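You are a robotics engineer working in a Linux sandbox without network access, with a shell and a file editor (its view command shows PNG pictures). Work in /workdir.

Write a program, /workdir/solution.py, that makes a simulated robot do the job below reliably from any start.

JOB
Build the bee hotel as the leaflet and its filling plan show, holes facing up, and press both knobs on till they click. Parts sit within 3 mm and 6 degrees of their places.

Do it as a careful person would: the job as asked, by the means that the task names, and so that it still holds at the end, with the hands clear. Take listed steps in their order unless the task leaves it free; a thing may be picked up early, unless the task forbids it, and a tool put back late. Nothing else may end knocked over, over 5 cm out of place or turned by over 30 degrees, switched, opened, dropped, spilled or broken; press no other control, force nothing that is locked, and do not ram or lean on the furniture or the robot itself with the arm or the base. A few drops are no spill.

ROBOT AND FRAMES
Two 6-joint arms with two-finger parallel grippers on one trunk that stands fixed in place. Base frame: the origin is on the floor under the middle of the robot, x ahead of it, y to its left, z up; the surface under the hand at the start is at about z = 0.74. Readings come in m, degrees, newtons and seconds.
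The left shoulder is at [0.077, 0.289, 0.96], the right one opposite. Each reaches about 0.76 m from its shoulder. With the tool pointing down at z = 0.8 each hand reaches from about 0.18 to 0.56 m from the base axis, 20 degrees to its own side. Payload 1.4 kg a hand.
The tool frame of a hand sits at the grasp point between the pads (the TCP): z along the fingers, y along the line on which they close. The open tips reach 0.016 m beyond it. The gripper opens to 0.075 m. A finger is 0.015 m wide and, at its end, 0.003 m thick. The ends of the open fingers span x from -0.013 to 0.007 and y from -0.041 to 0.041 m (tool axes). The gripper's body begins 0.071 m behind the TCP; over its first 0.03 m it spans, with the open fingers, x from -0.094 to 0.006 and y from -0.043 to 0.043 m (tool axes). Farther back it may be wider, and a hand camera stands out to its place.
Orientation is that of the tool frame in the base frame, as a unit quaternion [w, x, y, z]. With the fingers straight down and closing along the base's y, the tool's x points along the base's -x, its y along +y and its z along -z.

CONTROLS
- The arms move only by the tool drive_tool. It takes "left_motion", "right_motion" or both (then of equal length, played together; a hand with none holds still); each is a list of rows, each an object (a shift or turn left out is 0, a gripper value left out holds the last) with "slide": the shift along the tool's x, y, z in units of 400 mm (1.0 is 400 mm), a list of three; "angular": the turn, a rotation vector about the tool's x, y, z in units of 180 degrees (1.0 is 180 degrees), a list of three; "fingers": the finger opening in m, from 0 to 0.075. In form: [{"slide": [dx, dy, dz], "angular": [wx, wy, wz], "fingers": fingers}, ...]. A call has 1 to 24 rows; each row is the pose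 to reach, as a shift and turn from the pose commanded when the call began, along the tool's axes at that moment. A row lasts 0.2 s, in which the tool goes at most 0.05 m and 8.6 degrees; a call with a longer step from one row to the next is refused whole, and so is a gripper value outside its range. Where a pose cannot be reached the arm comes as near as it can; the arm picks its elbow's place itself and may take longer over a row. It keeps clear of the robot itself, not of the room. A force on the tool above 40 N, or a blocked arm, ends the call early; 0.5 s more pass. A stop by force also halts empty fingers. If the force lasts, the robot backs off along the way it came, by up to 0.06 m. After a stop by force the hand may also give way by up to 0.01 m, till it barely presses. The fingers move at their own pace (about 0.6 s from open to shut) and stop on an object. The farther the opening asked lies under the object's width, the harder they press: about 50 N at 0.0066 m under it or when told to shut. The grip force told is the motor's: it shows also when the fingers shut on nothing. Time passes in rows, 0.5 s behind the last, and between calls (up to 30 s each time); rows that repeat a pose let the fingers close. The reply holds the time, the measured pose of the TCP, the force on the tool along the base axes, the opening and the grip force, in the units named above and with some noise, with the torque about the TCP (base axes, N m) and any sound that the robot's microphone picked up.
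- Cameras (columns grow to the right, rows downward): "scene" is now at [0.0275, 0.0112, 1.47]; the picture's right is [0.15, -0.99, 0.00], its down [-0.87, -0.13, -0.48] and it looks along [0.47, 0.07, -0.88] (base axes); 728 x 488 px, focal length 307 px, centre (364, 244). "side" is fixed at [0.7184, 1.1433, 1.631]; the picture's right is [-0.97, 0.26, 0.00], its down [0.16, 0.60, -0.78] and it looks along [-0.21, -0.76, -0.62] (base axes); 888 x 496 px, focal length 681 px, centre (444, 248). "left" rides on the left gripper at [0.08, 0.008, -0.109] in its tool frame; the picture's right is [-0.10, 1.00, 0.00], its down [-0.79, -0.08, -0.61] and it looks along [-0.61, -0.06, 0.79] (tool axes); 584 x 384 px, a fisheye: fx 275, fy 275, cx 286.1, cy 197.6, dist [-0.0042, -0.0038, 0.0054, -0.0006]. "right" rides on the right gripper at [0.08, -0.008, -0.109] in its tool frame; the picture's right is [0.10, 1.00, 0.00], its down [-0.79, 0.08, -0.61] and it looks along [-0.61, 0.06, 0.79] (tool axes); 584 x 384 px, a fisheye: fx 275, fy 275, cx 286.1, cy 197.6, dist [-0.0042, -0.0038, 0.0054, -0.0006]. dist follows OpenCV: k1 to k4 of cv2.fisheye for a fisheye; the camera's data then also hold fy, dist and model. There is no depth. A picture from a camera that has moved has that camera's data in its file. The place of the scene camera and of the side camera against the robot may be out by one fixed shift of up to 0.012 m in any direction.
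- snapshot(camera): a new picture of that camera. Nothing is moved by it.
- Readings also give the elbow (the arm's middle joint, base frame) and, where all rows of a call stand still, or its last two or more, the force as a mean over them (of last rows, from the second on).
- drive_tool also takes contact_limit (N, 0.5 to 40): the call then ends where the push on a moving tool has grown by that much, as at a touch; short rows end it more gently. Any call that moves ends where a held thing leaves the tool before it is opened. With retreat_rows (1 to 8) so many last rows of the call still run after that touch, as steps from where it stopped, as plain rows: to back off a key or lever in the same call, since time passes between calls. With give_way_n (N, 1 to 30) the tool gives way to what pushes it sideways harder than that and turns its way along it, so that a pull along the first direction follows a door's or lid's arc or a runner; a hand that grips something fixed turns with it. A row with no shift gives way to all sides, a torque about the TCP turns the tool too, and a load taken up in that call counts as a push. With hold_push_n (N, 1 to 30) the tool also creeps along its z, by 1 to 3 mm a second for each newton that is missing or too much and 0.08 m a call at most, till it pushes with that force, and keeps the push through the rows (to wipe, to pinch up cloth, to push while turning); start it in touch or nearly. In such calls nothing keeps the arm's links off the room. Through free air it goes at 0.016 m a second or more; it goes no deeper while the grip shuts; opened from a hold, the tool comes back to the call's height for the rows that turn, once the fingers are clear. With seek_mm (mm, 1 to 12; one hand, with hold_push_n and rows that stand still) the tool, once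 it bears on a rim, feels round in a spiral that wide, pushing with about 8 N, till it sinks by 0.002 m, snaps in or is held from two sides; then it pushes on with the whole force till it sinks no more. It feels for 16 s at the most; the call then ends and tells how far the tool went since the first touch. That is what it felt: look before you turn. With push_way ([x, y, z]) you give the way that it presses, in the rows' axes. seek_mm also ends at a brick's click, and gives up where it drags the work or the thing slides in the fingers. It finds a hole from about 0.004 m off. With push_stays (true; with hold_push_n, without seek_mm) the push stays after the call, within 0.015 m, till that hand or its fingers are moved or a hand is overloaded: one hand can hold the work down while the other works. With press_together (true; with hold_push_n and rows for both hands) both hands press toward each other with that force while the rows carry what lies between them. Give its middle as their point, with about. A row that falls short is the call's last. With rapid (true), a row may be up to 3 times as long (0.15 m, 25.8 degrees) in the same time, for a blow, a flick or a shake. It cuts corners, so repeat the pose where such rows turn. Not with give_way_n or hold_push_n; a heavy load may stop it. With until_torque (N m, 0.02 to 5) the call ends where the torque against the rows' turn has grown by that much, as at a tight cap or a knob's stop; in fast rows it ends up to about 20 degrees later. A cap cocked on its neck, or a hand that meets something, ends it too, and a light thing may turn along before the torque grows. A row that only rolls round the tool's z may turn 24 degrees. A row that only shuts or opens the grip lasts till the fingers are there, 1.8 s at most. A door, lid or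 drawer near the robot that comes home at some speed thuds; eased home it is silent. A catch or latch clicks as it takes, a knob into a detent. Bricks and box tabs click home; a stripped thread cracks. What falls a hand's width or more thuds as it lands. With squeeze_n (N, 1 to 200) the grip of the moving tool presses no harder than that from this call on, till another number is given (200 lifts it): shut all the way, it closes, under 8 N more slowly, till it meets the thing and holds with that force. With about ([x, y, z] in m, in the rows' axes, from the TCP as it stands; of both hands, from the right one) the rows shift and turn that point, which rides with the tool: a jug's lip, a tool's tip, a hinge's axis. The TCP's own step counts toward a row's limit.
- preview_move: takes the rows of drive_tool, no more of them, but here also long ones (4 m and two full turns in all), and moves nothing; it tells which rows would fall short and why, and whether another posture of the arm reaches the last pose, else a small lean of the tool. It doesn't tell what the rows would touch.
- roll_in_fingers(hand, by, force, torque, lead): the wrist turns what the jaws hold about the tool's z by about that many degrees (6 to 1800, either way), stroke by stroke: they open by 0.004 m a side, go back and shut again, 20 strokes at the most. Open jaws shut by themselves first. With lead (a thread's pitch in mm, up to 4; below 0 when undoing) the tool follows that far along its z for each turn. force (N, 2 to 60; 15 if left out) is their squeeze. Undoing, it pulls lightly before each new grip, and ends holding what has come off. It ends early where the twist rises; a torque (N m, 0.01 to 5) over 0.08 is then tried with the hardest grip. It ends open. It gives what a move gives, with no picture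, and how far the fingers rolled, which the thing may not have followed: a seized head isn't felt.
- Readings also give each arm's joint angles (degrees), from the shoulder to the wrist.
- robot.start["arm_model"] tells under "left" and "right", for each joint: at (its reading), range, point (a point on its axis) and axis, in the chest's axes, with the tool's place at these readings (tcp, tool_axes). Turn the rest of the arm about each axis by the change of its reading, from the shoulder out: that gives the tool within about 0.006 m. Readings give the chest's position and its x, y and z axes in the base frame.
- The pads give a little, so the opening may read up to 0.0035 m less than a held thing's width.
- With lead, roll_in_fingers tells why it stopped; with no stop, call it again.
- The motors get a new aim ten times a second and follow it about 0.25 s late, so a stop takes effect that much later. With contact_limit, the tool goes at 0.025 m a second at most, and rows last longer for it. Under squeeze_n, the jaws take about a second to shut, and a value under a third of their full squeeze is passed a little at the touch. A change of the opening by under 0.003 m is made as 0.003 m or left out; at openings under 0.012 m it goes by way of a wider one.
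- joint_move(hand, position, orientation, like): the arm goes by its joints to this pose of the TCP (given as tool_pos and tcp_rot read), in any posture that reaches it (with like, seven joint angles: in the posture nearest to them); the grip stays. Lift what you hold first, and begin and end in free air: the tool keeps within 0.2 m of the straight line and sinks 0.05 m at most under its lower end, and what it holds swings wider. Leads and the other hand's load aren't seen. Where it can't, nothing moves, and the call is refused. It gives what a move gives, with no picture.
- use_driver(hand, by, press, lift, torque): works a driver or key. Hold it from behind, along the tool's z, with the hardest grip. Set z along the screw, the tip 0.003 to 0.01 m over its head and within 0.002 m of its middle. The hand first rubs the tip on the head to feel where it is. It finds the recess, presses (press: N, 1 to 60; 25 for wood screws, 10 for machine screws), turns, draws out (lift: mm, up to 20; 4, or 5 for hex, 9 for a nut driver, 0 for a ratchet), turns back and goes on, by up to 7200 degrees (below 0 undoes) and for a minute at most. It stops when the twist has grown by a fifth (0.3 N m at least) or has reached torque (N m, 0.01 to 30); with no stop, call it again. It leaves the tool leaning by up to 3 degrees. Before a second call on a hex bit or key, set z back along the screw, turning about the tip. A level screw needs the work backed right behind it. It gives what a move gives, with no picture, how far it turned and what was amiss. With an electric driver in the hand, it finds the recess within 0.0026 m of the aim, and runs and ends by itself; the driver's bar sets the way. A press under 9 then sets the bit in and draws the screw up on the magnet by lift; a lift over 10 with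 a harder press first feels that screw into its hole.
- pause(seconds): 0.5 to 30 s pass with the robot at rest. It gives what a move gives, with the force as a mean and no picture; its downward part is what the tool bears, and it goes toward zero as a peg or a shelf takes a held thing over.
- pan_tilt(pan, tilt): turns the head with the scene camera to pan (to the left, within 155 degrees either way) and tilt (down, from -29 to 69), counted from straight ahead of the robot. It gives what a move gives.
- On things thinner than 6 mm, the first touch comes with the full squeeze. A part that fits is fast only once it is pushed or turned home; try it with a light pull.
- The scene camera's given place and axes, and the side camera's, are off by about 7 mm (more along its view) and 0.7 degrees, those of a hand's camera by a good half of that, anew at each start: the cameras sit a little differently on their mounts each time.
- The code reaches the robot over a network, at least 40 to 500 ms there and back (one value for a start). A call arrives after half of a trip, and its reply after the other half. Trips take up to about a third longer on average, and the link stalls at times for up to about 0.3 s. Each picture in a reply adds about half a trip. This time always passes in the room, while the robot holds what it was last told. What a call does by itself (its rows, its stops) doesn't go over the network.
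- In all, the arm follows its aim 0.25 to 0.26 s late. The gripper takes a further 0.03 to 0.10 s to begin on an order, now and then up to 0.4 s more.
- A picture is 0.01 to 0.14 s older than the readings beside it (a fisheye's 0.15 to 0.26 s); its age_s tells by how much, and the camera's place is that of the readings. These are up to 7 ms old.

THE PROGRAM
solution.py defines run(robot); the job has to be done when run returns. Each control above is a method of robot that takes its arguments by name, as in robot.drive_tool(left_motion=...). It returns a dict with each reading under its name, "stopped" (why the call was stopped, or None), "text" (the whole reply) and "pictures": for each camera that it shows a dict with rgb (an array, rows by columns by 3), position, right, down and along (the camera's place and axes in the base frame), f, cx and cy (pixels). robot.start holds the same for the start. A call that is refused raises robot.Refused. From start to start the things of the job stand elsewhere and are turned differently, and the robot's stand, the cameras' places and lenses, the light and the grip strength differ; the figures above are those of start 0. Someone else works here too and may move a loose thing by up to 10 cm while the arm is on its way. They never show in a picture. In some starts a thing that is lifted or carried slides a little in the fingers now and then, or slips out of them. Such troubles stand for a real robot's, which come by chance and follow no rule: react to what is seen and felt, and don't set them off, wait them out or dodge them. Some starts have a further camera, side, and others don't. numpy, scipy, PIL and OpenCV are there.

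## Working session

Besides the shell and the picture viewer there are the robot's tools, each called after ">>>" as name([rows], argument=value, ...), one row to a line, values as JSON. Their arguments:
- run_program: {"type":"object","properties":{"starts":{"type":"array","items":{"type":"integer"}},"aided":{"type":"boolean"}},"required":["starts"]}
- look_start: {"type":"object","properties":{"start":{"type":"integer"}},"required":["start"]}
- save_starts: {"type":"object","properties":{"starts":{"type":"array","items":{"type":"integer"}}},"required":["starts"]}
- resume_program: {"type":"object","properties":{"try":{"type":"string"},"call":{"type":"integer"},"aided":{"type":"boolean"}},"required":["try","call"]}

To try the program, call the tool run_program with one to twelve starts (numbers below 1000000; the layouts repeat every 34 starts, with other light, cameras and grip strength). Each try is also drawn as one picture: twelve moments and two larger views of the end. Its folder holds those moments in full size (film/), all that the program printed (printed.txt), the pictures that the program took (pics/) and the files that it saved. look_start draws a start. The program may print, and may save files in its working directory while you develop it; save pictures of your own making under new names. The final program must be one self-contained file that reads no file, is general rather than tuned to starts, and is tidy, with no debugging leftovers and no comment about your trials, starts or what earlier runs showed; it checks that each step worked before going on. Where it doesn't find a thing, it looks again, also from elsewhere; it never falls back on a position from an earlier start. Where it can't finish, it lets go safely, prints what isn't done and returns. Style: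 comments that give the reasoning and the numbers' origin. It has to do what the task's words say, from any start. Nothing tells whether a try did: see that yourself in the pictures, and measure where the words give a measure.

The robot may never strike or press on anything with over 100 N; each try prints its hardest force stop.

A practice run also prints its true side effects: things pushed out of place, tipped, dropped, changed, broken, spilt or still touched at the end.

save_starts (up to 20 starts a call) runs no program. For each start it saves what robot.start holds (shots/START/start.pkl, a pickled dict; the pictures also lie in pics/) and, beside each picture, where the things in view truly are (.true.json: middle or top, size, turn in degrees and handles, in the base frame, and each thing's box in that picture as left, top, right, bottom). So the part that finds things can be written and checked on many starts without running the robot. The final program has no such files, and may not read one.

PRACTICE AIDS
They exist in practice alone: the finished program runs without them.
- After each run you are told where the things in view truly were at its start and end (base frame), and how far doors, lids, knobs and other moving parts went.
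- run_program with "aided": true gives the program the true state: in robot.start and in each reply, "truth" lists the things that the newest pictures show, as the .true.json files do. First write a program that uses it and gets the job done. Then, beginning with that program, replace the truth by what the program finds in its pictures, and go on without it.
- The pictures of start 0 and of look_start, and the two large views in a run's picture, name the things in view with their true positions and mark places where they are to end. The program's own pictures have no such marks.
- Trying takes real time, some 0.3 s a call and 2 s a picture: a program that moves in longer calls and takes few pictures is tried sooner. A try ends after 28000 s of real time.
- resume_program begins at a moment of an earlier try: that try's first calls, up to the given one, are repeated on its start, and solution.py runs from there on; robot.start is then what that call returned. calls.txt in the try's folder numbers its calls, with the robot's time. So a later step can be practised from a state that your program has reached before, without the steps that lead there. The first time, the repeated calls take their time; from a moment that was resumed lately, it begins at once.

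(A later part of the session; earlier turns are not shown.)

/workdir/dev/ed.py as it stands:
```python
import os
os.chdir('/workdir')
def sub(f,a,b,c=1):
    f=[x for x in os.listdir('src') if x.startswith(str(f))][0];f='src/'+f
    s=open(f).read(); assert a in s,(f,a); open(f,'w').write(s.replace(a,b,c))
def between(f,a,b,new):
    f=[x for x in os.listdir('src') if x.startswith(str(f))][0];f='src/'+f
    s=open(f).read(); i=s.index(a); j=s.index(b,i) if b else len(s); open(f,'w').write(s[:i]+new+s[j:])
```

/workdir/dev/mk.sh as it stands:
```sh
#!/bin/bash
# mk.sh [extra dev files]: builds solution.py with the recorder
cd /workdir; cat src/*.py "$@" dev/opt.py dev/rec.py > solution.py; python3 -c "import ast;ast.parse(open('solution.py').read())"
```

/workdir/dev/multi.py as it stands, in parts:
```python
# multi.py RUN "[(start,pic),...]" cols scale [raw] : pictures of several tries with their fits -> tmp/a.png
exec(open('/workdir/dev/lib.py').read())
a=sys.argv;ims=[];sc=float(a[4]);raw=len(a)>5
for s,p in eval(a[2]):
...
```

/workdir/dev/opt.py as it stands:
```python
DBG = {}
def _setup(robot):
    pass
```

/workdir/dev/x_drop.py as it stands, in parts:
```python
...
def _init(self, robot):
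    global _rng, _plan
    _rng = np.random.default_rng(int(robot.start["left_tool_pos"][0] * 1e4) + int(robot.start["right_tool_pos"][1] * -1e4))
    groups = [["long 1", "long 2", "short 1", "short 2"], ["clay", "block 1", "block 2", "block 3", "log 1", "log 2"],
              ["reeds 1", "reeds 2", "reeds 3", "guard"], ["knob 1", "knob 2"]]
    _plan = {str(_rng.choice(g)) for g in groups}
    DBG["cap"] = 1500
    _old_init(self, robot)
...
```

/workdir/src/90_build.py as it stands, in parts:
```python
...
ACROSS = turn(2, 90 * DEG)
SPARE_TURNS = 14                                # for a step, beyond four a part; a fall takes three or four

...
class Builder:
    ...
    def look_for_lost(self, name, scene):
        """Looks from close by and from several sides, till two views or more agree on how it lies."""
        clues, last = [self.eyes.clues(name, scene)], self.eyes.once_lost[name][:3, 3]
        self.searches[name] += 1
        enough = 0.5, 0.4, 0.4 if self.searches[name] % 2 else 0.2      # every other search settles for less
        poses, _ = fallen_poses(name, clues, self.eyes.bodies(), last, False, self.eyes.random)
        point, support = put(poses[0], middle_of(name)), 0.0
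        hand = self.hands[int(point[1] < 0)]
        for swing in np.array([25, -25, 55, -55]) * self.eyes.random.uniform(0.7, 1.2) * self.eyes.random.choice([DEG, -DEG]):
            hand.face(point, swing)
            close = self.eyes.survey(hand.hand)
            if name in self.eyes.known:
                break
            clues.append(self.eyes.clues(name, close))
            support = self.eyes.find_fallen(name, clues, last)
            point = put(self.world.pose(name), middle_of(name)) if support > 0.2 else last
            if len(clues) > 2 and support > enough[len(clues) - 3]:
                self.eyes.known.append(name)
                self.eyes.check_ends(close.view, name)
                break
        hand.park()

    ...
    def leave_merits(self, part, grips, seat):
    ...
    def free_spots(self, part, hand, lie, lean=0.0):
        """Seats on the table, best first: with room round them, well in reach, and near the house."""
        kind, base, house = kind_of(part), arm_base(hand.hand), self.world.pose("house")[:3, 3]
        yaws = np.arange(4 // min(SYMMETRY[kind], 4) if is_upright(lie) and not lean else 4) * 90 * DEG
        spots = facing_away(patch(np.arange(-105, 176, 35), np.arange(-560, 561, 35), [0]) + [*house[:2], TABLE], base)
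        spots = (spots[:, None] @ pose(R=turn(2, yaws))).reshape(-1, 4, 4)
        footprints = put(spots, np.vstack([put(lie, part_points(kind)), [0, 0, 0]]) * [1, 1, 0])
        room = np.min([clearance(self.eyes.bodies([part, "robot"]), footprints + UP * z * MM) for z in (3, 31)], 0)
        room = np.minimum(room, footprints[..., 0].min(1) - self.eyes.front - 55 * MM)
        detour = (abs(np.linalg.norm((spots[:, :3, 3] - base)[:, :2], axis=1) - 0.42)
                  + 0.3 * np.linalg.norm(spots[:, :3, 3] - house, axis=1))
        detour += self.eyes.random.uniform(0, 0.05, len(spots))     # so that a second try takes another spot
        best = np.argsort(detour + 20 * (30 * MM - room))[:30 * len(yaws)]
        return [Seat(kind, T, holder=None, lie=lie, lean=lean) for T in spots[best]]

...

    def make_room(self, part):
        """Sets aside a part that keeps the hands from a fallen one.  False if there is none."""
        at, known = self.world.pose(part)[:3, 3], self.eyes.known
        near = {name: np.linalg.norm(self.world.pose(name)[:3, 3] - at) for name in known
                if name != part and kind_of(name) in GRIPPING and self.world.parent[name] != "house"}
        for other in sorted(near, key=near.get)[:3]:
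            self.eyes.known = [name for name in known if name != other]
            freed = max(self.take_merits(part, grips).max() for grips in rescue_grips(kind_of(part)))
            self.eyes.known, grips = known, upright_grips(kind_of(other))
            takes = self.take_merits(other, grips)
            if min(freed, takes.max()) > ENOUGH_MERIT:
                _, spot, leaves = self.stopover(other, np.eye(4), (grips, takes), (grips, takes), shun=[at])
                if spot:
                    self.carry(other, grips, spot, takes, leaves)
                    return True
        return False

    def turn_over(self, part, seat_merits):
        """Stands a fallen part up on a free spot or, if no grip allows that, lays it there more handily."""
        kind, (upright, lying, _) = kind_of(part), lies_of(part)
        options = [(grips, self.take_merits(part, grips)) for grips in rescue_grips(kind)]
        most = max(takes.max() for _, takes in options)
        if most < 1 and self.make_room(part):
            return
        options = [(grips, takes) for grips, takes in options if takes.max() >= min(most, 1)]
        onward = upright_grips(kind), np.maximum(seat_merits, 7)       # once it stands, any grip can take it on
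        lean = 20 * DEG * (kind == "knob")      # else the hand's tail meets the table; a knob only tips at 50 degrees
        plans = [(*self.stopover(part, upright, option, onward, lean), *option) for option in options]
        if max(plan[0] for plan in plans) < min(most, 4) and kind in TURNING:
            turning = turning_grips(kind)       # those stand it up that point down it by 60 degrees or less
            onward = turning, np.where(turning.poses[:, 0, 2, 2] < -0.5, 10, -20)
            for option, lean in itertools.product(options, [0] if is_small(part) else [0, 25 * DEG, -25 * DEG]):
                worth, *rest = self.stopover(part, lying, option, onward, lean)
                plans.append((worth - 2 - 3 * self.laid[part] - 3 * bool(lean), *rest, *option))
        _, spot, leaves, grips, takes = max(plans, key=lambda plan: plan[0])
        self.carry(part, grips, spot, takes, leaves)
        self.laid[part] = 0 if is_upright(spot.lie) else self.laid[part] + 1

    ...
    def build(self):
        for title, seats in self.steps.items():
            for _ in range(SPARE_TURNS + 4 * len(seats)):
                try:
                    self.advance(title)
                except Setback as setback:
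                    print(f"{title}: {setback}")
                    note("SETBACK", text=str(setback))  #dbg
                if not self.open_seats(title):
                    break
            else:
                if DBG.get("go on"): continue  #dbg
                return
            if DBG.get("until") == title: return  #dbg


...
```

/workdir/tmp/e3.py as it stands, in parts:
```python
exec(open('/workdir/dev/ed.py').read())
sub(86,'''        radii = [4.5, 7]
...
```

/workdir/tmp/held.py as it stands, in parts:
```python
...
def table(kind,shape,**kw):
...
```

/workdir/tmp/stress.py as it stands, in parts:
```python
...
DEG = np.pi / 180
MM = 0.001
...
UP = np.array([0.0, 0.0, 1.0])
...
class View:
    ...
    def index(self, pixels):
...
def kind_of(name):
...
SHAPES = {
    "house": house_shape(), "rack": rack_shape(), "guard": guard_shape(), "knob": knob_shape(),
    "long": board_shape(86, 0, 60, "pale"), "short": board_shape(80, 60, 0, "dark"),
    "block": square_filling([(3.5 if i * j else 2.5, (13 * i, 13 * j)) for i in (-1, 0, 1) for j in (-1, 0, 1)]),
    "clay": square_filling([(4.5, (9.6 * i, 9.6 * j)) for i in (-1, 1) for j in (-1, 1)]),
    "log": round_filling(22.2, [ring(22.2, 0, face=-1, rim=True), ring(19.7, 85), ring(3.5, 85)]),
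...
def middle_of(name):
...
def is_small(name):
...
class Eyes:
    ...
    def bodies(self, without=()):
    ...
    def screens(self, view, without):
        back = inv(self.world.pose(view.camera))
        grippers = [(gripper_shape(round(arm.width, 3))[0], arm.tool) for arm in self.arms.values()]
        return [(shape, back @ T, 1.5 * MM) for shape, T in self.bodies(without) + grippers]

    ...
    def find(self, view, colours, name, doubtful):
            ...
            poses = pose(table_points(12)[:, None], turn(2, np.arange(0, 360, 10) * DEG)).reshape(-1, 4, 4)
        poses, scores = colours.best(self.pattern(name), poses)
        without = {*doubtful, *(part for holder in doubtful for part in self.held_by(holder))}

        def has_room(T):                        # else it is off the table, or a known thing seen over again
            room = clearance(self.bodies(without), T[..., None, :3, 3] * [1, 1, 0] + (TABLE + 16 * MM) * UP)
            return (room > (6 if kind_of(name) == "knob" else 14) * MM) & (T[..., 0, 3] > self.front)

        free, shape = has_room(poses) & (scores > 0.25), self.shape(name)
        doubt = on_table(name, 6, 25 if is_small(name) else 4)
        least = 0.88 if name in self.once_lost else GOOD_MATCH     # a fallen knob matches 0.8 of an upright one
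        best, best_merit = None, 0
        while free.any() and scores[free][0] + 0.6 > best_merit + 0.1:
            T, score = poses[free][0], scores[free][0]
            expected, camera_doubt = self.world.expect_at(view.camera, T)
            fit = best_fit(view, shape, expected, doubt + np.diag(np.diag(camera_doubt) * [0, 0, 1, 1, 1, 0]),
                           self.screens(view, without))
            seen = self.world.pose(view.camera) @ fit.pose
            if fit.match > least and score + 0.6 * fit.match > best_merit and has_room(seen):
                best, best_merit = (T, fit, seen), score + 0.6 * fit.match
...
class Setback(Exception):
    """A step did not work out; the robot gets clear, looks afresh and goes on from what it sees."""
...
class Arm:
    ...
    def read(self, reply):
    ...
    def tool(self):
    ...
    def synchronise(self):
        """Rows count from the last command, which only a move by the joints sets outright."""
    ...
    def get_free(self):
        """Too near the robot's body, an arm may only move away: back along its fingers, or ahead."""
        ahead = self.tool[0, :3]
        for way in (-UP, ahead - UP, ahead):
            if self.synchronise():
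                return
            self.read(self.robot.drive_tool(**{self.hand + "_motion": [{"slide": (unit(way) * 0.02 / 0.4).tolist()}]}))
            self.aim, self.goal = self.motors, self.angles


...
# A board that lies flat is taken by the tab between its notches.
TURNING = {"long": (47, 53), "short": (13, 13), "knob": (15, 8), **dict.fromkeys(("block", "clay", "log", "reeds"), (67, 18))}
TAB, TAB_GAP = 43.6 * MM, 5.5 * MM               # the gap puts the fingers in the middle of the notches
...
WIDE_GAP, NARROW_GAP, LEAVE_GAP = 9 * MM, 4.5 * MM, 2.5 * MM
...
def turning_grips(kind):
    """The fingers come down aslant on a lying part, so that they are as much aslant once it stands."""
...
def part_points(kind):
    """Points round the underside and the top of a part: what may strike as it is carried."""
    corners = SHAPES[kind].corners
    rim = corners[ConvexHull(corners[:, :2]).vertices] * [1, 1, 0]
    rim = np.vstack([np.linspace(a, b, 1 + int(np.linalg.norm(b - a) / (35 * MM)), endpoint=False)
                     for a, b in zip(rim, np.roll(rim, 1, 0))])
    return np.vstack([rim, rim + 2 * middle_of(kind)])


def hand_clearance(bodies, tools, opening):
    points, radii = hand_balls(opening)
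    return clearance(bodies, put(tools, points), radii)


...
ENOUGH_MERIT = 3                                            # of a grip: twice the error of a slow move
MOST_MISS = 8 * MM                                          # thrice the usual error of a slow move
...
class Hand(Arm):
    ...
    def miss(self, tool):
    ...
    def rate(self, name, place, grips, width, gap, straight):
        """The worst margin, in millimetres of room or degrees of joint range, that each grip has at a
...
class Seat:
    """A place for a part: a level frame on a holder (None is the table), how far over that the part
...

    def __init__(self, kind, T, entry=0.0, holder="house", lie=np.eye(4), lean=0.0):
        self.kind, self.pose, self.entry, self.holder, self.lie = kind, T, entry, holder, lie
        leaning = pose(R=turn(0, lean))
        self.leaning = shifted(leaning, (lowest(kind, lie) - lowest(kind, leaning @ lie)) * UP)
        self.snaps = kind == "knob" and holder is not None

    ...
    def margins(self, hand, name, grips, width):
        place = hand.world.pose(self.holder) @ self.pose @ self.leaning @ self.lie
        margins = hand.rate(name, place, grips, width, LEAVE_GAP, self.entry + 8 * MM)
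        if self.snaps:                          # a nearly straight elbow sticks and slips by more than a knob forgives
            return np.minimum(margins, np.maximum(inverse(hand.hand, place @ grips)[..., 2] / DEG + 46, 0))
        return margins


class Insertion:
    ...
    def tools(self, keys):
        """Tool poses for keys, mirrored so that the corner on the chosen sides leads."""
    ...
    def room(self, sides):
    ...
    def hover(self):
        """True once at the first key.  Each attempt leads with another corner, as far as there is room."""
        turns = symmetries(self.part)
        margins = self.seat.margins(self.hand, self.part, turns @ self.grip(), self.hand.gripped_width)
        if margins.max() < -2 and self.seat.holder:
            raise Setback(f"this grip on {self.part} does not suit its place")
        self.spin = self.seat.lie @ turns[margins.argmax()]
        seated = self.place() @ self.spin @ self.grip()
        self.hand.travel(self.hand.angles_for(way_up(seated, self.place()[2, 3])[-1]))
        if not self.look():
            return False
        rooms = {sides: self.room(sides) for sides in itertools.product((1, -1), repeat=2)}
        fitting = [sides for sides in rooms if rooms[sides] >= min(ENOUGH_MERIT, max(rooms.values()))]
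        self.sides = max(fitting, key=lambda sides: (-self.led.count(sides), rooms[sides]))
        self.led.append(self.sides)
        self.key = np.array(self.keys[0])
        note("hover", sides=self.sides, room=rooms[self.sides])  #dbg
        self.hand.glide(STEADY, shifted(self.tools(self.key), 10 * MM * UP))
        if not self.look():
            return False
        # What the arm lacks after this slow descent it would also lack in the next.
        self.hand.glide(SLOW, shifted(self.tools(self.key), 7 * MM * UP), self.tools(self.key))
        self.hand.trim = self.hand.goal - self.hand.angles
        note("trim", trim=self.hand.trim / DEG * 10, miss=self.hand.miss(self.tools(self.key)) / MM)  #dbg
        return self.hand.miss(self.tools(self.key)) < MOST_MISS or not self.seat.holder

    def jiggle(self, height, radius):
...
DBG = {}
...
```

```bash
cd /workdir; export OMP_NUM_THREADS=1; python3 - <<'EOF'
exec(open('/workdir/dev/ed.py').read())
sub(80,'"short": (13, 13)','"short": (16, 13)')
between(80,'    """Points round the underside and the top of a part','def hand_clearance','''    """Points round a part at three heights, and under it: what may strike as it is carried."""
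    corners = SHAPES[kind].corners
    rim = corners[ConvexHull(corners[:, :2]).vertices] * [1, 1, 0]
    rim = np.vstack([np.linspace(a, b, 1 + int(np.linalg.norm(b - a) / (35 * MM)), endpoint=False)
                     for a, b in zip(rim, np.roll(rim, 1, 0))])
    return np.vstack([rim[::2] / 2, rim, rim + middle_of(kind), rim + 2 * middle_of(kind)])


''')
# seats on the table know the room round them
sub(86,'''lie=np.eye(4), lean=0.0):
        self.kind, self.pose, self.entry, self.holder, self.lie = kind, T, entry, holder, lie
''','''lie=np.eye(4), lean=0.0, room=np.inf):
        self.kind, self.pose, self.entry, self.holder, self.lie, self.room = kind, T, entry, holder, lie, room
''')
sub(86,'''        margins = hand.rate(name, place, grips, width, LEAVE_GAP, self.entry + 8 * MM)
''','''        margins = np.minimum(hand.rate(name, place, grips, width, LEAVE_GAP, self.entry + 8 * MM), self.room / MM)
''')
sub(90,'''        return [Seat(kind, T, holder=None, lie=lie, lean=lean) for T in spots[best]]''',
'''        return [Seat(kind, spots[i], holder=None, lie=lie, lean=lean, room=room[i] - 6 * MM) for i in best]''')
sub(86,'''        return self.hand.miss(self.tools(self.key)) < MOST_MISS or not self.seat.holder
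''','''        miss = self.hand.miss(self.tools(self.key))
        if not self.seat.holder and miss > 2 * MOST_MISS:   # the table's height is known less well than the house's
            raise Setback(f"something is in the way of {self.part}")
        return miss < MOST_MISS or not self.seat.holder
''')
between(70,'        ahead = self.tool[0, :3]','            self.read(self.robot.drive_tool(**{self.hand + "_motion": [{"slide"','''        ahead, hemmed_in = self.tool[0, :3], "robot's body" in self.reply["text"]
        for way in (-UP, ahead - UP, ahead):
            if self.synchronise() and not hemmed_in:
                return
''')
sub(70,'''/ 0.4).tolist()}]}))
            self.aim, self.goal = self.motors, self.angles
''','''/ 0.4).tolist()}]}))
            self.aim, self.goal, hemmed_in = self.motors, self.angles, False
''')
sub(65,'''        return [(shape, back @ T, 1.5 * MM) for shape, T in self.bodies(without) + grippers]''',
'''        # The robot's own deck is never measured, so all the errors of the map show against it.
        return [(shape, back @ T, (15 if shape is SHAPES["robot"] else 1.5) * MM)
                for shape, T in self.bodies(without) + grippers]''')
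sub(65,'''        free, shape = has_room(poses) & (scores > 0.25), self.shape(name)
''','''        free, shape = has_room(poses) & (scores > 0.25), self.shape(name)
        if view.fisheye is not None and is_small(name):     # farther off, it is under 25 pixels wide
            free &= np.linalg.norm(poses[:, :3, 3] - colours.camera[:3, 3], axis=1) < 0.5
''')
sub(90,'''        clues, last = [self.eyes.clues(name, scene)], self.eyes.once_lost[name][:3, 3]
        self.searches[name] += 1
''','''        # It may have been mixed up with its like, so later searches also start from where those were lost.
        like = sorted((part for part in self.eyes.once_lost if kind_of(part) == kind_of(name)), key=name.__ne__)
        last = self.eyes.once_lost[like[self.searches[name] // 2 % len(like)]][:3, 3]
        clues = [self.eyes.clues(name, scene)]
        self.searches[name] += 1
''')
sub(90,'''    def make_room(self, part):
        """Sets aside a part that keeps the hands from a fallen one.  False if there is none."""''','''    def make_room(self, part, merit):
        """Sets aside a part that spoils the merit of the grips on a fallen one.  False if there is none."""''')
sub(90,'''            if min(freed, takes.max()) > ENOUGH_MERIT:''','''            if min(freed - merit, takes.max()) > ENOUGH_MERIT:''')
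sub(90,'self.make_room(part):','self.make_room(part, most):')
sub(90,'''        lean = 20 * DEG * (kind == "knob")      # else the hand's tail meets the table; a knob only tips at 50 degrees
''','''        lean = STANDING_LEANS.get(kind, 0.0)
''')
sub(90,'''            turning = turning_grips(kind)       # those stand it up that point down it by 60 degrees or less
            onward = turning, np.where(turning.poses[:, 0, 2, 2] < -0.5, 10, -20)
''','''            turning = turning_grips(kind)
            onward = turning, np.max([self.leave_merits(part, turning, spot) for hand in self.hands
                                      for spot in self.free_spots(part, hand, upright, lean)[::3]], 0)
''')
sub(90,'''SPARE_TURNS = 14 ''','''# Parts that are held low are stood up leaning, or the hand's tail would meet the table.  A knob
# only tips over at 50 degrees, a board at 10.
STANDING_LEANS = {"knob": 20 * DEG, "short": 6 * DEG, "long": 5 * DEG}
SPARE_TURNS = 14 ''')
EOF
timeout 550 python3 tmp/k10.py "[(28,23,22,'short 1','short dividers'),(28,23,29,'short 1','short dividers'),(28,1,29,'short 1','short dividers'),(28,12,33,'short 1','short dividers'),(28,20,17,'long 1','long dividers'),(28,32,29,'long 1','long dividers'),(28,20,65,'block 2','clay and drilled blocks')]"
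```

```text
23 short 1 [ 0.4  -0.4   0.76]
    short 1 n 18 1 12 1 1 (array([ 0.39, -0.66]), 0, np.float64(0.0)) 7s
    short 1 n 18 1 8 6 13 (array([ 0.39, -0.62]), 1, np.float64(0.1)) 1s
    short 1 n 9 1 3 14 9 house 
23 short 1 [ 0.41 -0.63  0.75]
    short 1 n 18 1 8 6 13 (array([ 0.39, -0.62]), 1, np.float64(0.1)) 1s
    short 1 n 9 1 3 14 9 house 
1 short 1 [ 0.36 -0.31  0.77]
    short 1 n 18 1 14 13 13 (array([ 0.42, -0.61]), 0, np.float64(0.0)) 12s
    short 1 n 18 1 8 6 13 (array([ 0.42, -0.54]), 1, np.float64(0.1)) 2s
    short 1 n 9 1 3 14 9 house 
12 short 1 [ 0.47 -0.43  0.75]
    short 1 n 18 1 8 3 13 (array([ 0.48, -0.45]), 1, np.float64(0.1)) 2s
    short 1 n 9 1 3 14 9 house 
20 long 1 [ 0.3  -0.25  0.76]
    long 1 n 18 1 14 11 13 (array([ 0.42, -0.55]), 0, np.float64(0.4)) 11s
    long 1 n 18 1 6 9 10 (array([ 0.39, -0.52]), 1, np.float64(0.1)) 1s
    long 1 n 9 1 4 14 1 house 
32 long 1 [ 0.22 -0.31  0.77]
    long 1 n 18 1 12 1 -2 (array([ 0.33, -0.62]), 0, np.float64(0.0)) 12s
    long 1 n 18 1 7 9 14 (array([ 0.33, -0.62]), 1, np.float64(0.1)) 1s
    long 1 n 9 1 2 14 14 house 
20 block 2 [ 0.6  -0.18  0.76]
    reeds 3 n 9 1 3 12 14 (array([ 0.42, -0.52]), 1, np.float64(0.0)) 2s
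    reeds 1 n 9 1 3 14 14 (array([ 0.39, -0.14]), 1, np.float64(0.0)) 4s
    block 2 n 18 1 15 11 0 (array([ 0.35, -0.38]), 0, np.float64(0.0)) 7s
    block 2 n 18 1 6 6 10 (array([ 0.35, -0.49]), 1, np.float64(0.0)) 2s
    block 2 n 9 1 3 14 14 house 
```

```bash
cd /workdir; export OMP_NUM_THREADS=1; python3 - <<'EOF'
exec(open('/workdir/dev/ed.py').read())
sub(80,'"short": (16, 13)','"short": (14, 13)')
EOF
timeout 550 python3 tmp/k10.py "[(28,23,22,'short 1','short dividers'),(28,23,29,'short 1','short dividers'),(28,12,33,'short 1','short dividers'),(28,12,22,'short 1','short dividers'),(28,9,15,'long 1','long dividers')]"
```

```text
23 short 1 [ 0.4  -0.4   0.76]
    short 1 n 18 1 12 11 10 (array([ 0.39, -0.66]), 0, np.float64(0.0)) 8s
    short 1 n 18 1 8 6 11 (array([ 0.39, -0.62]), 1, np.float64(0.1)) 1s
    short 1 n 9 1 3 14 9 house 
23 short 1 [ 0.41 -0.63  0.75]
    short 1 n 18 1 8 6 11 (array([ 0.39, -0.62]), 1, np.float64(0.1)) 1s
    short 1 n 9 1 3 14 9 house 
12 short 1 [ 0.47 -0.43  0.75]
    short 1 n 18 1 8 4 11 (array([ 0.48, -0.45]), 1, np.float64(0.1)) 1s
    short 1 n 9 1 3 14 9 house 
12 short 1 [ 0.32 -0.22  0.77]
    short 2 n 9 1 3 14 14 (array([ 0.47, -0.35]), 1, np.float64(0.0)) 1s
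    short 1 n 18 1 4 11 12 (array([ 0.47, -0.56]), 0, np.float64(0.0)) 10s
    short 1 n 18 1 8 4 11 (array([ 0.47, -0.49]), 1, np.float64(0.1)) 2s
    short 1 n 9 1 3 14 9 house 
9 long 1 [ 0.22 -0.4   0.77]
    long 1 n 18 1 2 -22 -22 (array([ 0.29, -0.66]), 0, np.float64(0.0)) no room 7s
    short 1 n 9 1 3 14 14 (array([ 0.29, -0.62]), 1, np.float64(0.0)) 1s
    long 1 n 18 1 11 -25 -2 (array([ 0.46, -0.59]), 1, np.float64(0.1)) no room 17s
    long 1 n 18 1 1 -3 -0 (array([ 0.39, -0.66]), 0, np.float64(0.0)) 16s
    long 1 n 18 1 6 0 7 (array([ 0.25, -0.66]), 1, np.float64(0.1)) 14s
    long 1 n 9 1 2 14 14 house 
```

```bash
cd /workdir; python3 - <<'EOF'
exec(open('/workdir/dev/ed.py').read())
s=open('dev/x_drop.py').read()
i=s.index('    groups =');j=s.index('    _plan = {')
s=s[:i]+'''    groups = [["long 1", "long 2"], ["short 1"], ["short 2"], ["clay", "block 1", "block 2", "block 3"], ["log 1", "log 2"]]
    DBG["until"] = "logs"
'''+s[j:]
open('dev/x_drop.py','w').write(s)
sub(90,'''                except Setback as setback:
                    print(f"{title}: {setback}")''','''                except (Setback, self.robot.Refused) as setback:
                    print(f"{title}: {setback}")''')
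sub(90,'''        except Setback as setback:
            print(setback)''','''        except (Setback, robot.Refused) as setback:
            print(setback)''')
EOF
dev/mk.sh dev/x_drop.py
```

```text
(no output)
```

>>> run_program(starts=[2,5,9,11,15,19,20,23,25,28,30,32], aided=true)

```text
start 2: the simulator could not run this start; take another

start 5: the simulator could not run this start; take another

start 9: the simulator could not run this start; take another

start 11: the simulator could not run this start; take another

start 15: the program ran to its end; ended at 3347 s after 703 calls; force stops 0; side effects: none; picture: runs/029_start15/film.png
truly, at the start (base frame, m): long divider middle [0.237, -0.351, 0.776], turned -89.0 degrees; short divider middle [0.323, -0.349, 0.776], turned -89.0 degrees; long divider middle [0.28, -0.35, 0.776], turned -89.0 degrees; short divider middle [0.366, -0.348, 0.776], turned -89.0 degrees; drilled block middle [0.447, -0.395, 0.782], turned 33.0 degrees; clay block middle [0.456, 0.384, 0.782], turned -10.0 degrees; drilled block middle [0.342, -0.485, 0.782], turned -26.0 degrees; reed bundle middle [0.551, -0.498, 0.782], turned -125.0 degrees; drilled log middle [0.476, -0.284, 0.783], turned -155.0 degrees; reed bundle middle [0.439, -0.503, 0.782], turned 51.0 degrees; drilled log middle [0.503, 0.48, 0.783], turned 9.0 degrees; reed bundle middle [0.235, -0.22, 0.782], turned -106.0 degrees; drilled block middle [0.564, 0.384, 0.782], turned 50.0 degrees; bird guard middle [0.45, 0.212, 0.754], turned -86.0 degrees; red knob middle [0.311, 0.45, 0.751], turned 84.0 degrees; red knob middle [0.578, 0.183, 0.751], turned 72.0 degrees
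truly, at the end (base frame, m): long divider middle [0.438, -0.05, 0.778], turned 90.0 degrees; short divider middle [0.41, -0.021, 0.778], turned 179.0 degrees; long divider middle [0.381, -0.05, 0.778], turned 90.0 degrees; short divider middle [0.41, -0.08, 0.778], turned 180.0 degrees; drilled block middle [0.467, -0.108, 0.79], turned 90.0 degrees; clay block middle [0.353, -0.05, 0.79], turned -90.0 degrees; drilled block middle [0.353, -0.109, 0.79], turned 90.0 degrees; reed bundle middle [0.551, -0.498, 0.782], turned -125.0 degrees; drilled log middle [0.408, -0.049, 0.79], turned -121.0 degrees; reed bundle middle [0.439, -0.503, 0.782], turned 51.0 degrees; drilled log middle [0.469, 0.01, 0.791], turned 166.0 degrees; reed bundle middle [0.235, -0.22, 0.782], turned -106.0 degrees; drilled block middle [0.351, 0.009, 0.79], turned -90.0 degrees; bird guard middle [0.45, 0.21, 0.754], turned -87.0 degrees; red knob middle [0.311, 0.45, 0.751], turned 84.0 degrees; red knob middle [0.578, 0.183, 0.751], turned 72.0 degrees
long dividers: the right arm's move was cut short (stopped in row 8 (right hand): the held thing left the tool)
short dividers: dropped on purpose short 2
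short dividers: dropped on purpose log 2
short dividers: there is no room to take short 2 and set it down
short dividers: the right arm's move was cut short (out of reach)
short dividers: the right arm's move was cut short (out of reach)
short dividers: the right arm's move was cut short (out of reach)
short dividers: the right arm's move was cut short (out of reach)
short dividers: the right arm's move was cut short (out of reach)
short dividers: something keeps the hand from short 2
short dividers: dropped on purpose short 1
clay and drilled blocks: dropped on purpose clay
logs: the left arm's move was cut short (stopped in row 5 (left hand): the held thing left the tool)
logs: there is no room to take log 2 and set it down
logs: there is no room to take log 2 and set it down
logs: there is no room to take log 2 and set it down
logs: there is no room to take log 2 and set it down
logs: there is no room to take log 2 and set it down
logs: there is no room to take log 2 and set it down
logs: there is no room to take log 2 and set it down
Not done: reed bundles, bird guard, knobs

start 19: the program ran to its end; ended at 2713 s after 659 calls; force stops 0; side effects: none; picture: runs/029_start19/film.png
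truly, at the start (base frame, m): long divider middle [0.293, -0.367, 0.776], turned -82.0 degrees; short divider middle [0.378, -0.356, 0.776], turned -82.0 degrees; long divider middle [0.335, -0.362, 0.776], turned -82.0 degrees; short divider middle [0.421, -0.35, 0.776], turned -82.0 degrees; drilled block middle [0.309, -0.086, 0.782], turned 159.0 degrees; clay block middle [0.575, 0.156, 0.782], turned 22.0 degrees; drilled block middle [0.59, -0.317, 0.782], turned 80.0 degrees; reed bundle middle [0.354, -0.224, 0.782], turned -71.0 degrees; drilled log middle [0.514, -0.407, 0.783], turned -116.0 degrees; reed bundle middle [0.604, -0.445, 0.782], turned 57.0 degrees; drilled log middle [0.388, 0.396, 0.783], turned 71.0 degrees; reed bundle middle [0.511, -0.266, 0.782], turned -128.0 degrees; drilled block middle [0.688, 0.295, 0.782], turned -4.0 degrees; bird guard middle [0.396, 0.223, 0.754], turned -96.0 degrees; red knob middle [0.536, 0.383, 0.751], turned -5.0 degrees; red knob middle [0.365, 0.506, 0.751], turned 87.0 degrees
truly, at the end (base frame, m): long divider middle [0.489, -0.05, 0.778], turned 90.0 degrees; short divider middle [0.461, -0.021, 0.778], turned 179.0 degrees; long divider middle [0.431, -0.049, 0.778], turned -90.0 degrees; short divider middle [0.46, -0.079, 0.778], turned -1.0 degrees; drilled block middle [0.402, 0.009, 0.79], turned 90.0 degrees; clay block middle [0.402, -0.049, 0.79], turned -90.0 degrees; drilled block middle [0.518, -0.109, 0.79], turned 89.0 degrees; reed bundle middle [0.354, -0.224, 0.782], turned -71.0 degrees; drilled log middle [0.458, -0.049, 0.79], turned -148.0 degrees; reed bundle middle [0.604, -0.445, 0.782], turned 57.0 degrees; drilled log middle [0.516, 0.009, 0.791], turned -38.0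 degrees; reed bundle middle [0.559, -0.257, 0.762], turned -87.0 degrees; drilled block middle [0.403, -0.108, 0.79], turned 0.0 degrees; bird guard middle [0.396, 0.223, 0.754], turned -96.0 degrees; red knob middle [0.536, 0.383, 0.751], turned -5.0 degrees; red knob middle [0.365, 0.506, 0.751], turned 87.0 degrees
long dividers: dropped on purpose long 2
long dividers: long 2 is not where it was
long dividers: there is no room to take long 2 and set it down
long dividers: long 2 is not where it was
long dividers: long 2 is not where it was
long dividers: long 2 is not where it was
short dividers: dropped on purpose short 2
short dividers: dropped on purpose short 1
clay and drilled blocks: dropped on purpose block 2
logs: dropped on purpose log 2
Not done: reed bundles, bird guard, knobs

start 20: the program ran to its end; ended at 3234 s after 732 calls; force stops 0; side effects: none; picture: runs/029_start20/film.png
truly, at the start (base frame, m): long divider middle [0.303, -0.25, 0.776], turned -102.0 degrees; short divider middle [0.387, -0.268, 0.776], turned -102.0 degrees; long divider middle [0.345, -0.259, 0.776], turned -102.0 degrees; short divider middle [0.429, -0.276, 0.776], turned -102.0 degrees; drilled block middle [0.551, -0.381, 0.782], turned -71.0 degrees; clay block middle [0.567, 0.22, 0.782], turned -22.0 degrees; drilled block middle [0.559, -0.229, 0.782], turned -100.0 degrees; reed bundle middle [0.528, -0.304, 0.782], turned -66.0 degrees; drilled log middle [0.402, -0.44, 0.783], turned -59.0 degrees; reed bundle middle [0.497, -0.516, 0.782], turned 27.0 degrees; drilled log middle [0.555, 0.392, 0.783], turned -177.0 degrees; reed bundle middle [0.551, -0.159, 0.782], turned -160.0 degrees; drilled block middle [0.595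, 0.502, 0.782], turned -35.0 degrees; bird guard middle [0.421, 0.264, 0.754], turned -89.0 degrees; red knob middle [0.402, 0.455, 0.751], turned 95.0 degrees; red knob middle [0.287, 0.089, 0.751], turned -129.0 degrees
truly, at the end (base frame, m): long divider middle [0.488, 0.0, 0.778], turned -90.0 degrees; short divider middle [0.459, 0.029, 0.778], turned 0.0 degrees; long divider middle [0.431, 0.0, 0.778], turned -90.0 degrees; short divider middle [0.46, -0.028, 0.778], turned 180.0 degrees; drilled block middle [0.401, 0.058, 0.79], turned 89.0 degrees; clay block middle [0.402, 0.001, 0.79], turned -90.0 degrees; drilled block middle [0.519, -0.057, 0.79], turned 180.0 degrees; reed bundle middle [0.563, -0.318, 0.782], turned -44.0 degrees; drilled log middle [0.459, 0.0, 0.79], turned -150.0 degrees; reed bundle middle [0.497, -0.516, 0.782], turned 28.0 degrees; drilled log middle [0.517, 0.058, 0.791], turned 86.0 degrees; reed bundle middle [0.551, -0.159, 0.782], turned -160.0 degrees; drilled block middle [0.402, -0.056, 0.79], turned 0.0 degrees; bird guard middle [0.421, 0.264, 0.754], turned -89.0 degrees; red knob middle [0.402, 0.455, 0.751], turned 95.0 degrees; red knob middle [0.287, 0.089, 0.751], turned -129.0 degrees
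long dividers: the right arm's move was cut short (stopped in row 8 (right hand): the held thing left the tool)
short dividers: dropped on purpose short 2
short dividers: there is no room to take short 2 and set it down
short dividers: there is no room to take short 2 and set it down
short dividers: short 2 is not where it was
short dividers: the right arm's move was cut short (stopped in row 11 (right hand): the held thing left the tool)
short dividers: dropped on purpose short 1
short dividers: something keeps the hand from short 1
short dividers: no part for this step is in sight
clay and drilled blocks: dropped on purpose block 1
clay and drilled blocks: the left arm's move was cut short (stopped in row 9 (left hand): the held thing left the tool)
logs: dropped on purpose log 2
Not done: reed bundles, bird guard, knobs

start 23: the simulator could not run this start; take another

start 25: the program ran to its end; ended at 2787 s after 726 calls; force stops 0; side effects: none; picture: runs/029_start25/film.png
truly, at the start (base frame, m): long divider middle [0.206, -0.29, 0.776], turned -90.0 degrees; short divider middle [0.292, -0.29, 0.776], turned -90.0 degrees; long divider middle [0.249, -0.29, 0.776], turned -90.0 degrees; short divider middle [0.335, -0.29, 0.776], turned -90.0 degrees; drilled block middle [0.396, -0.339, 0.782], turned 10.0 degrees; clay block middle [0.496, 0.179, 0.782], turned -145.0 degrees; drilled block middle [0.214, -0.045, 0.782], turned 75.0 degrees; reed bundle middle [0.487, -0.298, 0.782], turned -140.0 degrees; drilled log middle [0.217, -0.131, 0.783], turned 147.0 degrees; reed bundle middle [0.422, -0.193, 0.782], turned 97.0 degrees; drilled log middle [0.535, 0.345, 0.783], turned -125.0 degrees; reed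 bundle middle [0.507, -0.188, 0.782], turned -114.0 degrees; drilled block middle [0.454, 0.293, 0.782], turned 172.0 degrees; bird guard middle [0.285, 0.284, 0.754], turned -70.0 degrees; red knob middle [0.471, 0.391, 0.751], turned -90.0 degrees; red knob middle [0.207, 0.5, 0.751], turned 143.0 degrees
truly, at the end (base frame, m): long divider middle [0.331, 0.0, 0.778], turned 90.0 degrees; short divider middle [0.36, 0.029, 0.778], turned 180.0 degrees; long divider middle [0.389, 0.0, 0.778], turned 90.0 degrees; short divider middle [0.361, -0.029, 0.778], turned -179.0 degrees; drilled block middle [0.419, -0.059, 0.79], turned 180.0 degrees; clay block middle [0.303, -0.001, 0.79], turned 90.0 degrees; drilled block middle [0.302, -0.058, 0.79], turned 0.0 degrees; reed bundle middle [0.487, -0.298, 0.782], turned -140.0 degrees; drilled log middle [0.36, 0.0, 0.79], turned 128.0 degrees; reed bundle middle [0.422, -0.193, 0.782], turned 97.0 degrees; drilled log middle [0.417, 0.059, 0.791], turned 141.0 degrees; reed bundle middle [0.507, -0.188, 0.782], turned -114.0 degrees; drilled block middle [0.303, 0.059, 0.79], turned 90.0 degrees; bird guard middle [0.285, 0.284, 0.754], turned -70.0 degrees; red knob middle [0.471, 0.391, 0.751], turned -90.0 degrees; red knob middle [0.207, 0.5, 0.751], turned 143.0 degrees
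long dividers: dropped on purpose long 2
long dividers: long 2 is not where it was
long dividers: long 2 is not where it was
long dividers: long 2 is not where it was
long dividers: long 2 is not where it was
long dividers: something keeps the hand from long 2
long dividers: something keeps the hand from long 2
long dividers: long 2 is not where it was
long dividers: long 2 is not where it was
long dividers: something keeps the hand from long 2
long dividers: something keeps the hand from long 2
long dividers: something keeps the hand from long 2
long dividers: long 2 is not where it was
long dividers: long 2 is not where it was
long dividers: something keeps the hand from long 2
short dividers: dropped on purpose short 2
short dividers: dropped on purpose short 1
clay and drilled blocks: dropped on purpose block 3
logs: dropped on purpose log 2
Not done: reed bundles, bird guard, knobs

start 28: the simulator could not run this start; take another

start 30: the program ran to its end; ended at 1523 s after 318 calls; force stops 0; side effects: none; picture: runs/029_start30/film.png
truly, at the start (base frame, m): long divider middle [0.31, -0.217, 0.776], turned -108.0 degrees; short divider middle [0.391, -0.244, 0.776], turned -108.0 degrees; long divider middle [0.351, -0.231, 0.776], turned -108.0 degrees; short divider middle [0.432, -0.257, 0.776], turned -108.0 degrees; drilled block middle [0.308, -0.407, 0.782], turned -164.0 degrees; clay block middle [0.648, 0.43, 0.782], turned -40.0 degrees; drilled block middle [0.309, -0.014, 0.782], turned -52.0 degrees; reed bundle middle [0.517, -0.406, 0.782], turned -81.0 degrees; drilled log middle [0.585, -0.252, 0.783], turned 164.0 degrees; reed bundle middle [0.518, -0.168, 0.782], turned 105.0 degrees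; drilled log middle [0.61, 0.274, 0.783], turned -57.0 degrees; reed bundle middle [0.59, -0.169, 0.782], turned -92.0 degrees; drilled block middle [0.49, 0.488, 0.782], turned -69.0 degrees; bird guard middle [0.431, 0.308, 0.754], turned -91.0 degrees; red knob middle [0.638, 0.365, 0.751], turned -131.0 degrees; red knob middle [0.282, 0.116, 0.751], turned 167.0 degrees
truly, at the end (base frame, m): long divider middle [0.489, 0.0, 0.778], turned -90.0 degrees; short divider middle [0.405, -0.261, 0.78], turned -108.0 degrees; long divider middle [0.43, 0.0, 0.778], turned 90.0 degrees; short divider middle [0.436, -0.258, 0.776], turned -108.0 degrees; drilled block middle [0.308, -0.407, 0.782], turned -164.0 degrees; clay block middle [0.648, 0.43, 0.782], turned -40.0 degrees; drilled block middle [0.309, -0.014, 0.782], turned -52.0 degrees; reed bundle middle [0.517, -0.406, 0.782], turned -81.0 degrees; drilled log middle [0.585, -0.252, 0.783], turned 164.0 degrees; reed bundle middle [0.518, -0.168, 0.782], turned 105.0 degrees; drilled log middle [0.61, 0.274, 0.783], turned -57.0 degrees; reed bundle middle [0.59, -0.169, 0.782], turned -92.0 degrees; drilled block middle [0.49, 0.488, 0.782], turned -69.0 degrees; bird guard middle [0.431, 0.308, 0.754], turned -91.0 degrees; red knob middle [0.638, 0.365, 0.751], turned -131.0 degrees; red knob middle [0.282, 0.116, 0.751], turned 167.0 degrees
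long dividers: dropped on purpose long 2
long dividers: dropped on purpose short 1
short dividers: short 1 is not where it was
short dividers: the left arm's move was cut short (out of reach)
short dividers: something keeps the hand from short 2
short dividers: short 1 is not where it was
short dividers: there is no room to take short 1
short dividers: there is no room to take short 1
short dividers: there is no room to take short 1
short dividers: there is no room to take short 1
short dividers: there is no room to take short 1
short dividers: there is no room to take short 1
short dividers: there is no room to take short 1
short dividers: there is no room to take short 1
short dividers: there is no room to take short 1
short dividers: there is no room to take short 1
short dividers: there is no room to take short 1
short dividers: there is no room to take short 1
short dividers: there is no room to take short 1
short dividers: there is no room to take short 1
short dividers: there is no room to take short 1
short dividers: there is no room to take short 1
short dividers: there is no room to take short 1
short dividers: there is no room to take short 1
Not done: short dividers, clay and drilled blocks, logs, reed bundles, bird guard, knobs

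start 32: the program ran to its end; ended at 5549 s after 1125 calls; force stops 0; side effects: bh log4 is still touched; picture: runs/029_start32/film.png
truly, at the start (base frame, m): long divider middle [0.248, -0.297, 0.776], turned -103.0 degrees; short divider middle [0.332, -0.317, 0.776], turned -103.0 degrees; long divider middle [0.29, -0.307, 0.776], turned -103.0 degrees; short divider middle [0.374, -0.327, 0.776], turned -103.0 degrees; drilled block middle [0.542, -0.518, 0.782], turned -178.0 degrees; clay block middle [0.576, 0.172, 0.782], turned 176.0 degrees; drilled block middle [0.484, -0.393, 0.782], turned 148.0 degrees; reed bundle middle [0.472, -0.214, 0.782], turned -40.0 degrees; drilled log middle [0.268, -0.058, 0.783], turned 136.0 degrees; reed bundle middle [0.398, -0.502, 0.782], turned 14.0 degrees; drilled log middle [0.58, 0.31, 0.783], turned 4.0 degrees; reed bundle middle [0.476, -0.296, 0.782], turned -13.0 degrees; drilled block middle [0.505, 0.334, 0.782], turned -88.0 degrees; bird guard middle [0.339, 0.224, 0.754], turned -111.0 degrees; red knob middle [0.313, 0.488, 0.751], turned -140.0 degrees; red knob middle [0.348, 0.426, 0.751], turned -2.0 degrees
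truly, at the end (base frame, m): long divider middle [0.438, -0.049, 0.778], turned 90.0 degrees; short divider middle [0.41, -0.021, 0.778], turned 179.0 degrees; long divider middle [0.381, -0.049, 0.778], turned -90.0 degrees; short divider middle [0.41, -0.078, 0.778], turned 180.0 degrees; drilled block middle [0.469, -0.109, 0.79], turned -90.0 degrees; clay block middle [0.353, -0.049, 0.79], turned 0.0 degrees; drilled block middle [0.353, -0.109, 0.79], turned -90.0 degrees; reed bundle middle [0.472, -0.214, 0.782], turned -40.0 degrees; drilled log middle [0.091, 0.076, 0.161], turned 49.0 degrees; reed bundle middle [0.398, -0.502, 0.782], turned 14.0 degrees; drilled log middle [0.466, 0.008, 0.791], turned -57.0 degrees; reed bundle middle [0.476, -0.296, 0.782], turned -13.0 degrees; drilled block middle [0.351, 0.009, 0.79], turned 180.0 degrees; bird guard middle [0.339, 0.224, 0.754], turned -111.0 degrees; red knob middle [0.313, 0.488, 0.751], turned -140.0 degrees; red knob middle [0.348, 0.426, 0.751], turned -2.0 degrees
long dividers: dropped on purpose long 1
long dividers: dropped on purpose short 1
short dividers: dropped on purpose short 2
short dividers: short 2 is not where it was
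clay and drilled blocks: dropped on purpose clay
clay and drilled blocks: clay has its holes at the other end
logs: dropped on purpose log 2
logs: no part for this step is in sight
logs: no part for this step is in sight
logs: no part for this step is in sight
logs: the right arm's move was cut short (out of reach)
logs: no part for this step is in sight
logs: no part for this step is in sight
logs: no part for this step is in sight
logs: no part for this step is in sight
logs: no part for this step is in sight
logs: no part for this step is in sight
logs: no part for this step is in sight
logs: the right arm's move was cut short (out of reach)
logs: there is no room to take log 2 and set it down
logs: no part for this step is in sight
logs: no part for this step is in sight
logs: no part for this step is in sight
logs: there is no room to take log 2 and set it down
logs: the right arm's move was cut short (out of reach)
logs: no part for this step is in sight
logs: no part for this step is in sight
Not done: logs, reed bundles, bird guard, knobs
```

```bash
cd /workdir; export OMP_NUM_THREADS=1; python3 dev/drops.py 29 "[30]" 1100 | tail -1;  python3 dev/drops.py 29 "[25,19]" 1150 | grep "long 2 low"; python3 dev/drops.py 29 "[15]" 900 | grep "log 2"
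```

```text
== 30 c53 short 1 low: p14r:0.72 Fx19 t59 e20 (T z55 t55) [lo2 h1 0°/18 3,12 lie0] G43 placed [lo2 h1 40°/18 9,14 lie1] G43 placed [lo2 h1 5°/9 12,14 H]
== 25 c28 long 2 low: [lo2 h1 5°/9 12,14 H] p9r:0.61* !is not where it was; [lo2 h1 5°/9 10,14 H] p12r:0.64* !is not where it was; [lo2 h1 5°/9 8,14 H] p15r:0.65* !is not where it was; p17r:0.65 Ff21 t0 e23 (T z52 t0) [lo2 h1 5°/9 6,14 H] p19r:0.60* !is not where it was; [lo2 h1 15°/9 14,5 H] p22r:0.89* p23r:0.81 !something keeps the ha; [lo2 h1 15°/9 12,5 H] p26r:0.77* p27r:0.90 !something keeps the ha; [lo2 h1 15°/9 10,5 H] p30r:0.65* !is not where it was; [lo2 h1 15°/9 8,5 H] p33r:0.74* p34r:0.64* !is not where it was; [lo2 h1 15°/9 6,5 H] p37r:0.75* p38r:0.89 !something keeps the ha; [lo2 h1 -5°/9 13,4 H] p41r:0.70* p42r:0.93* !something keeps the ha; [lo2 h1 -5°/9 11,4 H] p45r:0.83* p46r:0.89 !something keeps the ha; [lo2 h1 5°/9 4,14 H] p49r:0.63* !is not where it was; [lo2 h1 -5°/9 9,4 H] p52r:0.61* !is not where it was; [lo2 h1 -5°/9 7,4 H] p55r:0.88* p56r:0.93 !something keeps the ha; [lo2 h1 15°/9 4,5 H] p59r:0.84* p60r:0.79 G11 p61r:0.80 p62r:0.43 p63r:0.94 placed [lo1 h1 15°/9 4,5 H]
== 19 c28 long 2 low: p8r:0.68 Fx18 t35 e4 (T z50 t31) p9r:0.96 Fx65 t26 e4 [lo2 h1 -48°/18 8,14 lie1] p10r:0.87 p11r:0.85 G43 p12r:0.76 p13r:0.75 p14r:0.39* placed [lo2 h1 5°/9 12,14 H] p16r:0.63 !is not where it was; p18r:0.82 Ff64 t90 e10 (T z6 t90) p19r:0.89 [lo2 h1 48°/9 -23,1 lie1] !there is no room to ta; p21r:0.88 Ff76 t90 e10 p22r:0.84 Ff72 t90 e10 [lo2 h1 22°/18 13,12 lie0] p23r:0.71 p24r:0.78 G43 p25r:0.72 p26r:0.77 p27r:0.75 placed [lo2 h1 32°/18 10,9 lie1] p29r:0.92* p30r:0.48* !is not where it was; p32r:0.88 Ff77 t90 e8 (T z6 t90) p33r:0.79 Ff70 t90 e8 [lo2 h1 -32°/18 8,11 lie1] p34r:0.65 !is not where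 it was; p36r:0.83 Ff65 t90 e9 p37r:0.75 Ff64 t90 e7 [lo2 h1 -32°/18 6,11 lie1] p38r:0.63 !is not where it was; p40r:0.78 Fx53 t90 e8 p41r:0.85 Ff61 t90 e8 [lo2 h1 -32°/18 4,11 lie1] p42r:0.74* p43r:0.90 G43 p44r:0.70 p45r:0.85 p46r:0.91* placed [lo2 h1 5°/9 10,14 H] p48r:0.88 p49r:0.94 G11 p50r:0.82 p51r:0.81 p52r:0.84 placed [lo1 h1 15°/9 14,5 H]
== 15 c131 log 2 low: p29l:0.96 Ff92 t90 e11 (T z22 t90) p30l:0.90 Ff86 t90 e11 [sh2 h1 40°/18 -40,-25 lie1] !there is no room to ta; !R (out of reach); !R (out of reach); !R (out of reach); !R (out of reach); !R (out of reach); [sh2 h1 15°/9 12,9 H] !something keeps the ha; [sh2 h1 48°/18 4,11 lie1] G43 placed [sh2 h1 15°/9 10,9 H]
== 15 c537 log 2 slip: !L (row 5 (left hand): ; p126l:0.93 Fx87 t91 e12 (T z22 t90) p127l:0.85 Ff55 t90 e11 E-62/11 [lo2 h0 -22°/36 -30,11 lie0] !there is no room to ta; p129l:0.78 Ff43 t90 e13 p130l:0.85 Ff49 t90 e13 p131l:0.83 Ff48 t90 e15 E-81/10 [lo2 h0 -22°/36 -30,11 lie0] !there is no room to ta; p133l:0.85 Fx52 t90 e15 p134l:0.89 Ff54 t90 e16 [lo2 h0 -22°/36 -31,11 lie0] !there is no room to ta; p136l:0.97 Fx94 t90 e17 p137l:0.85 Ff61 t90 e18 E-64/9 [lo2 h0 -32°/36 -31,12 lie0] !there is no room to ta; p139l:0.88 Ff56 t90 e18 p140l:0.76 Ff47 t90 e20 p141l:0.88 Ff54 t90 e18 [lo2 h0 40°/36 -33,2 lie0] !there is no room to ta; p143l:0.92 Ff62 t90 e19 p144l:0.77 Ff50 t90 e18 E-60/10 [lo2 h0 40°/36 -33,0 lie0] !there is no room to ta; p146l:0.87 Ff55 t90 e19 p147l:0.99 Fx62 t90 e19 [lo2 h0 -32°/18 -35,14 lie0] !there is no room to ta; p149l:0.95 Fx67 t90 e16 p150l:0.76 Fx62 t90 e18 E-6
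```

```bash
cd /workdir; export OMP_NUM_THREADS=1; python3 dev/show.py 29 30 150 235 at,trim,held,missing | cut -c1-170 | head -42; python3 dev/multi.py 29 "[(25,9),(25,22),(25,23),(19,14),(19,30),(19,34),(15,126),(15,137)]" 4 0.8
```

```text
151 p35r rack:0.51 long1:0.97
153 grip long 1 width=11.2 [-0.2 -0.2 -0.1 0.1 -0.3 -0.1]
157 p36r long1:0.97 house:0.90
157 hover sides=(1, 1) room=16.7
160 p37r long1:0.88 house:0.90
175 p38r house:0.91 long1:0.96
175 placed long 1 [0.6 0.2 -0.6 -0.2 0.3 -0.2]
180 choose short 1 hand=1 pitch=15.0 i=3 n=9 take=12.0 leave=9.4 to=house lie=1.0
183 p40r rack:0.49 short1:0.45*
183 SETBACK short 1 is not where it was
191 p42l short1:0.64
191 fallen short 1 merit=14.2 flat=False at=[766.0 486.6 848.5] z=[-0.4 -0.0 -0.9]
193 p43l short1:0.72
193 fallen short 1 merit=22.0 flat=False at=[389.7 -414.2 884.1] z=[0.1 0.5 0.8]
194 SHORT out of reach
195 SETBACK the left arm's move was cut short (out of reach)
203 p45r short1:0.21
203 fallen short 1 merit=-12.8 flat=False at=[609.7 -702.3 880.5] z=[-0.4 -0.8 0.5]
205 p46r short1:0.60
205 fallen short 1 merit=11.8 flat=False at=[344.3 -286.3 789.4] z=[-0.3 0.4 0.9]
207 p47r short1:0.49
207 fallen short 1 merit=-17.0 flat=False at=[403.1 -283.8 746.0] z=[-0.8 0.6 0.0]
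210 p48r short1:0.61
210 fallen short 1 merit=7.2 flat=False at=[377.1 -269.6 780.6] z=[0.4 -0.2 0.9]
228 choose short 2 hand=1 pitch=15.0 i=3 n=9 take=14.0 leave=9.4 to=house lie=1.0
231 p55r rack:0.76 short2:0.93
233 p56r rack:0.76 short2:0.93
234 SETBACK something keeps the hand from short 2
```

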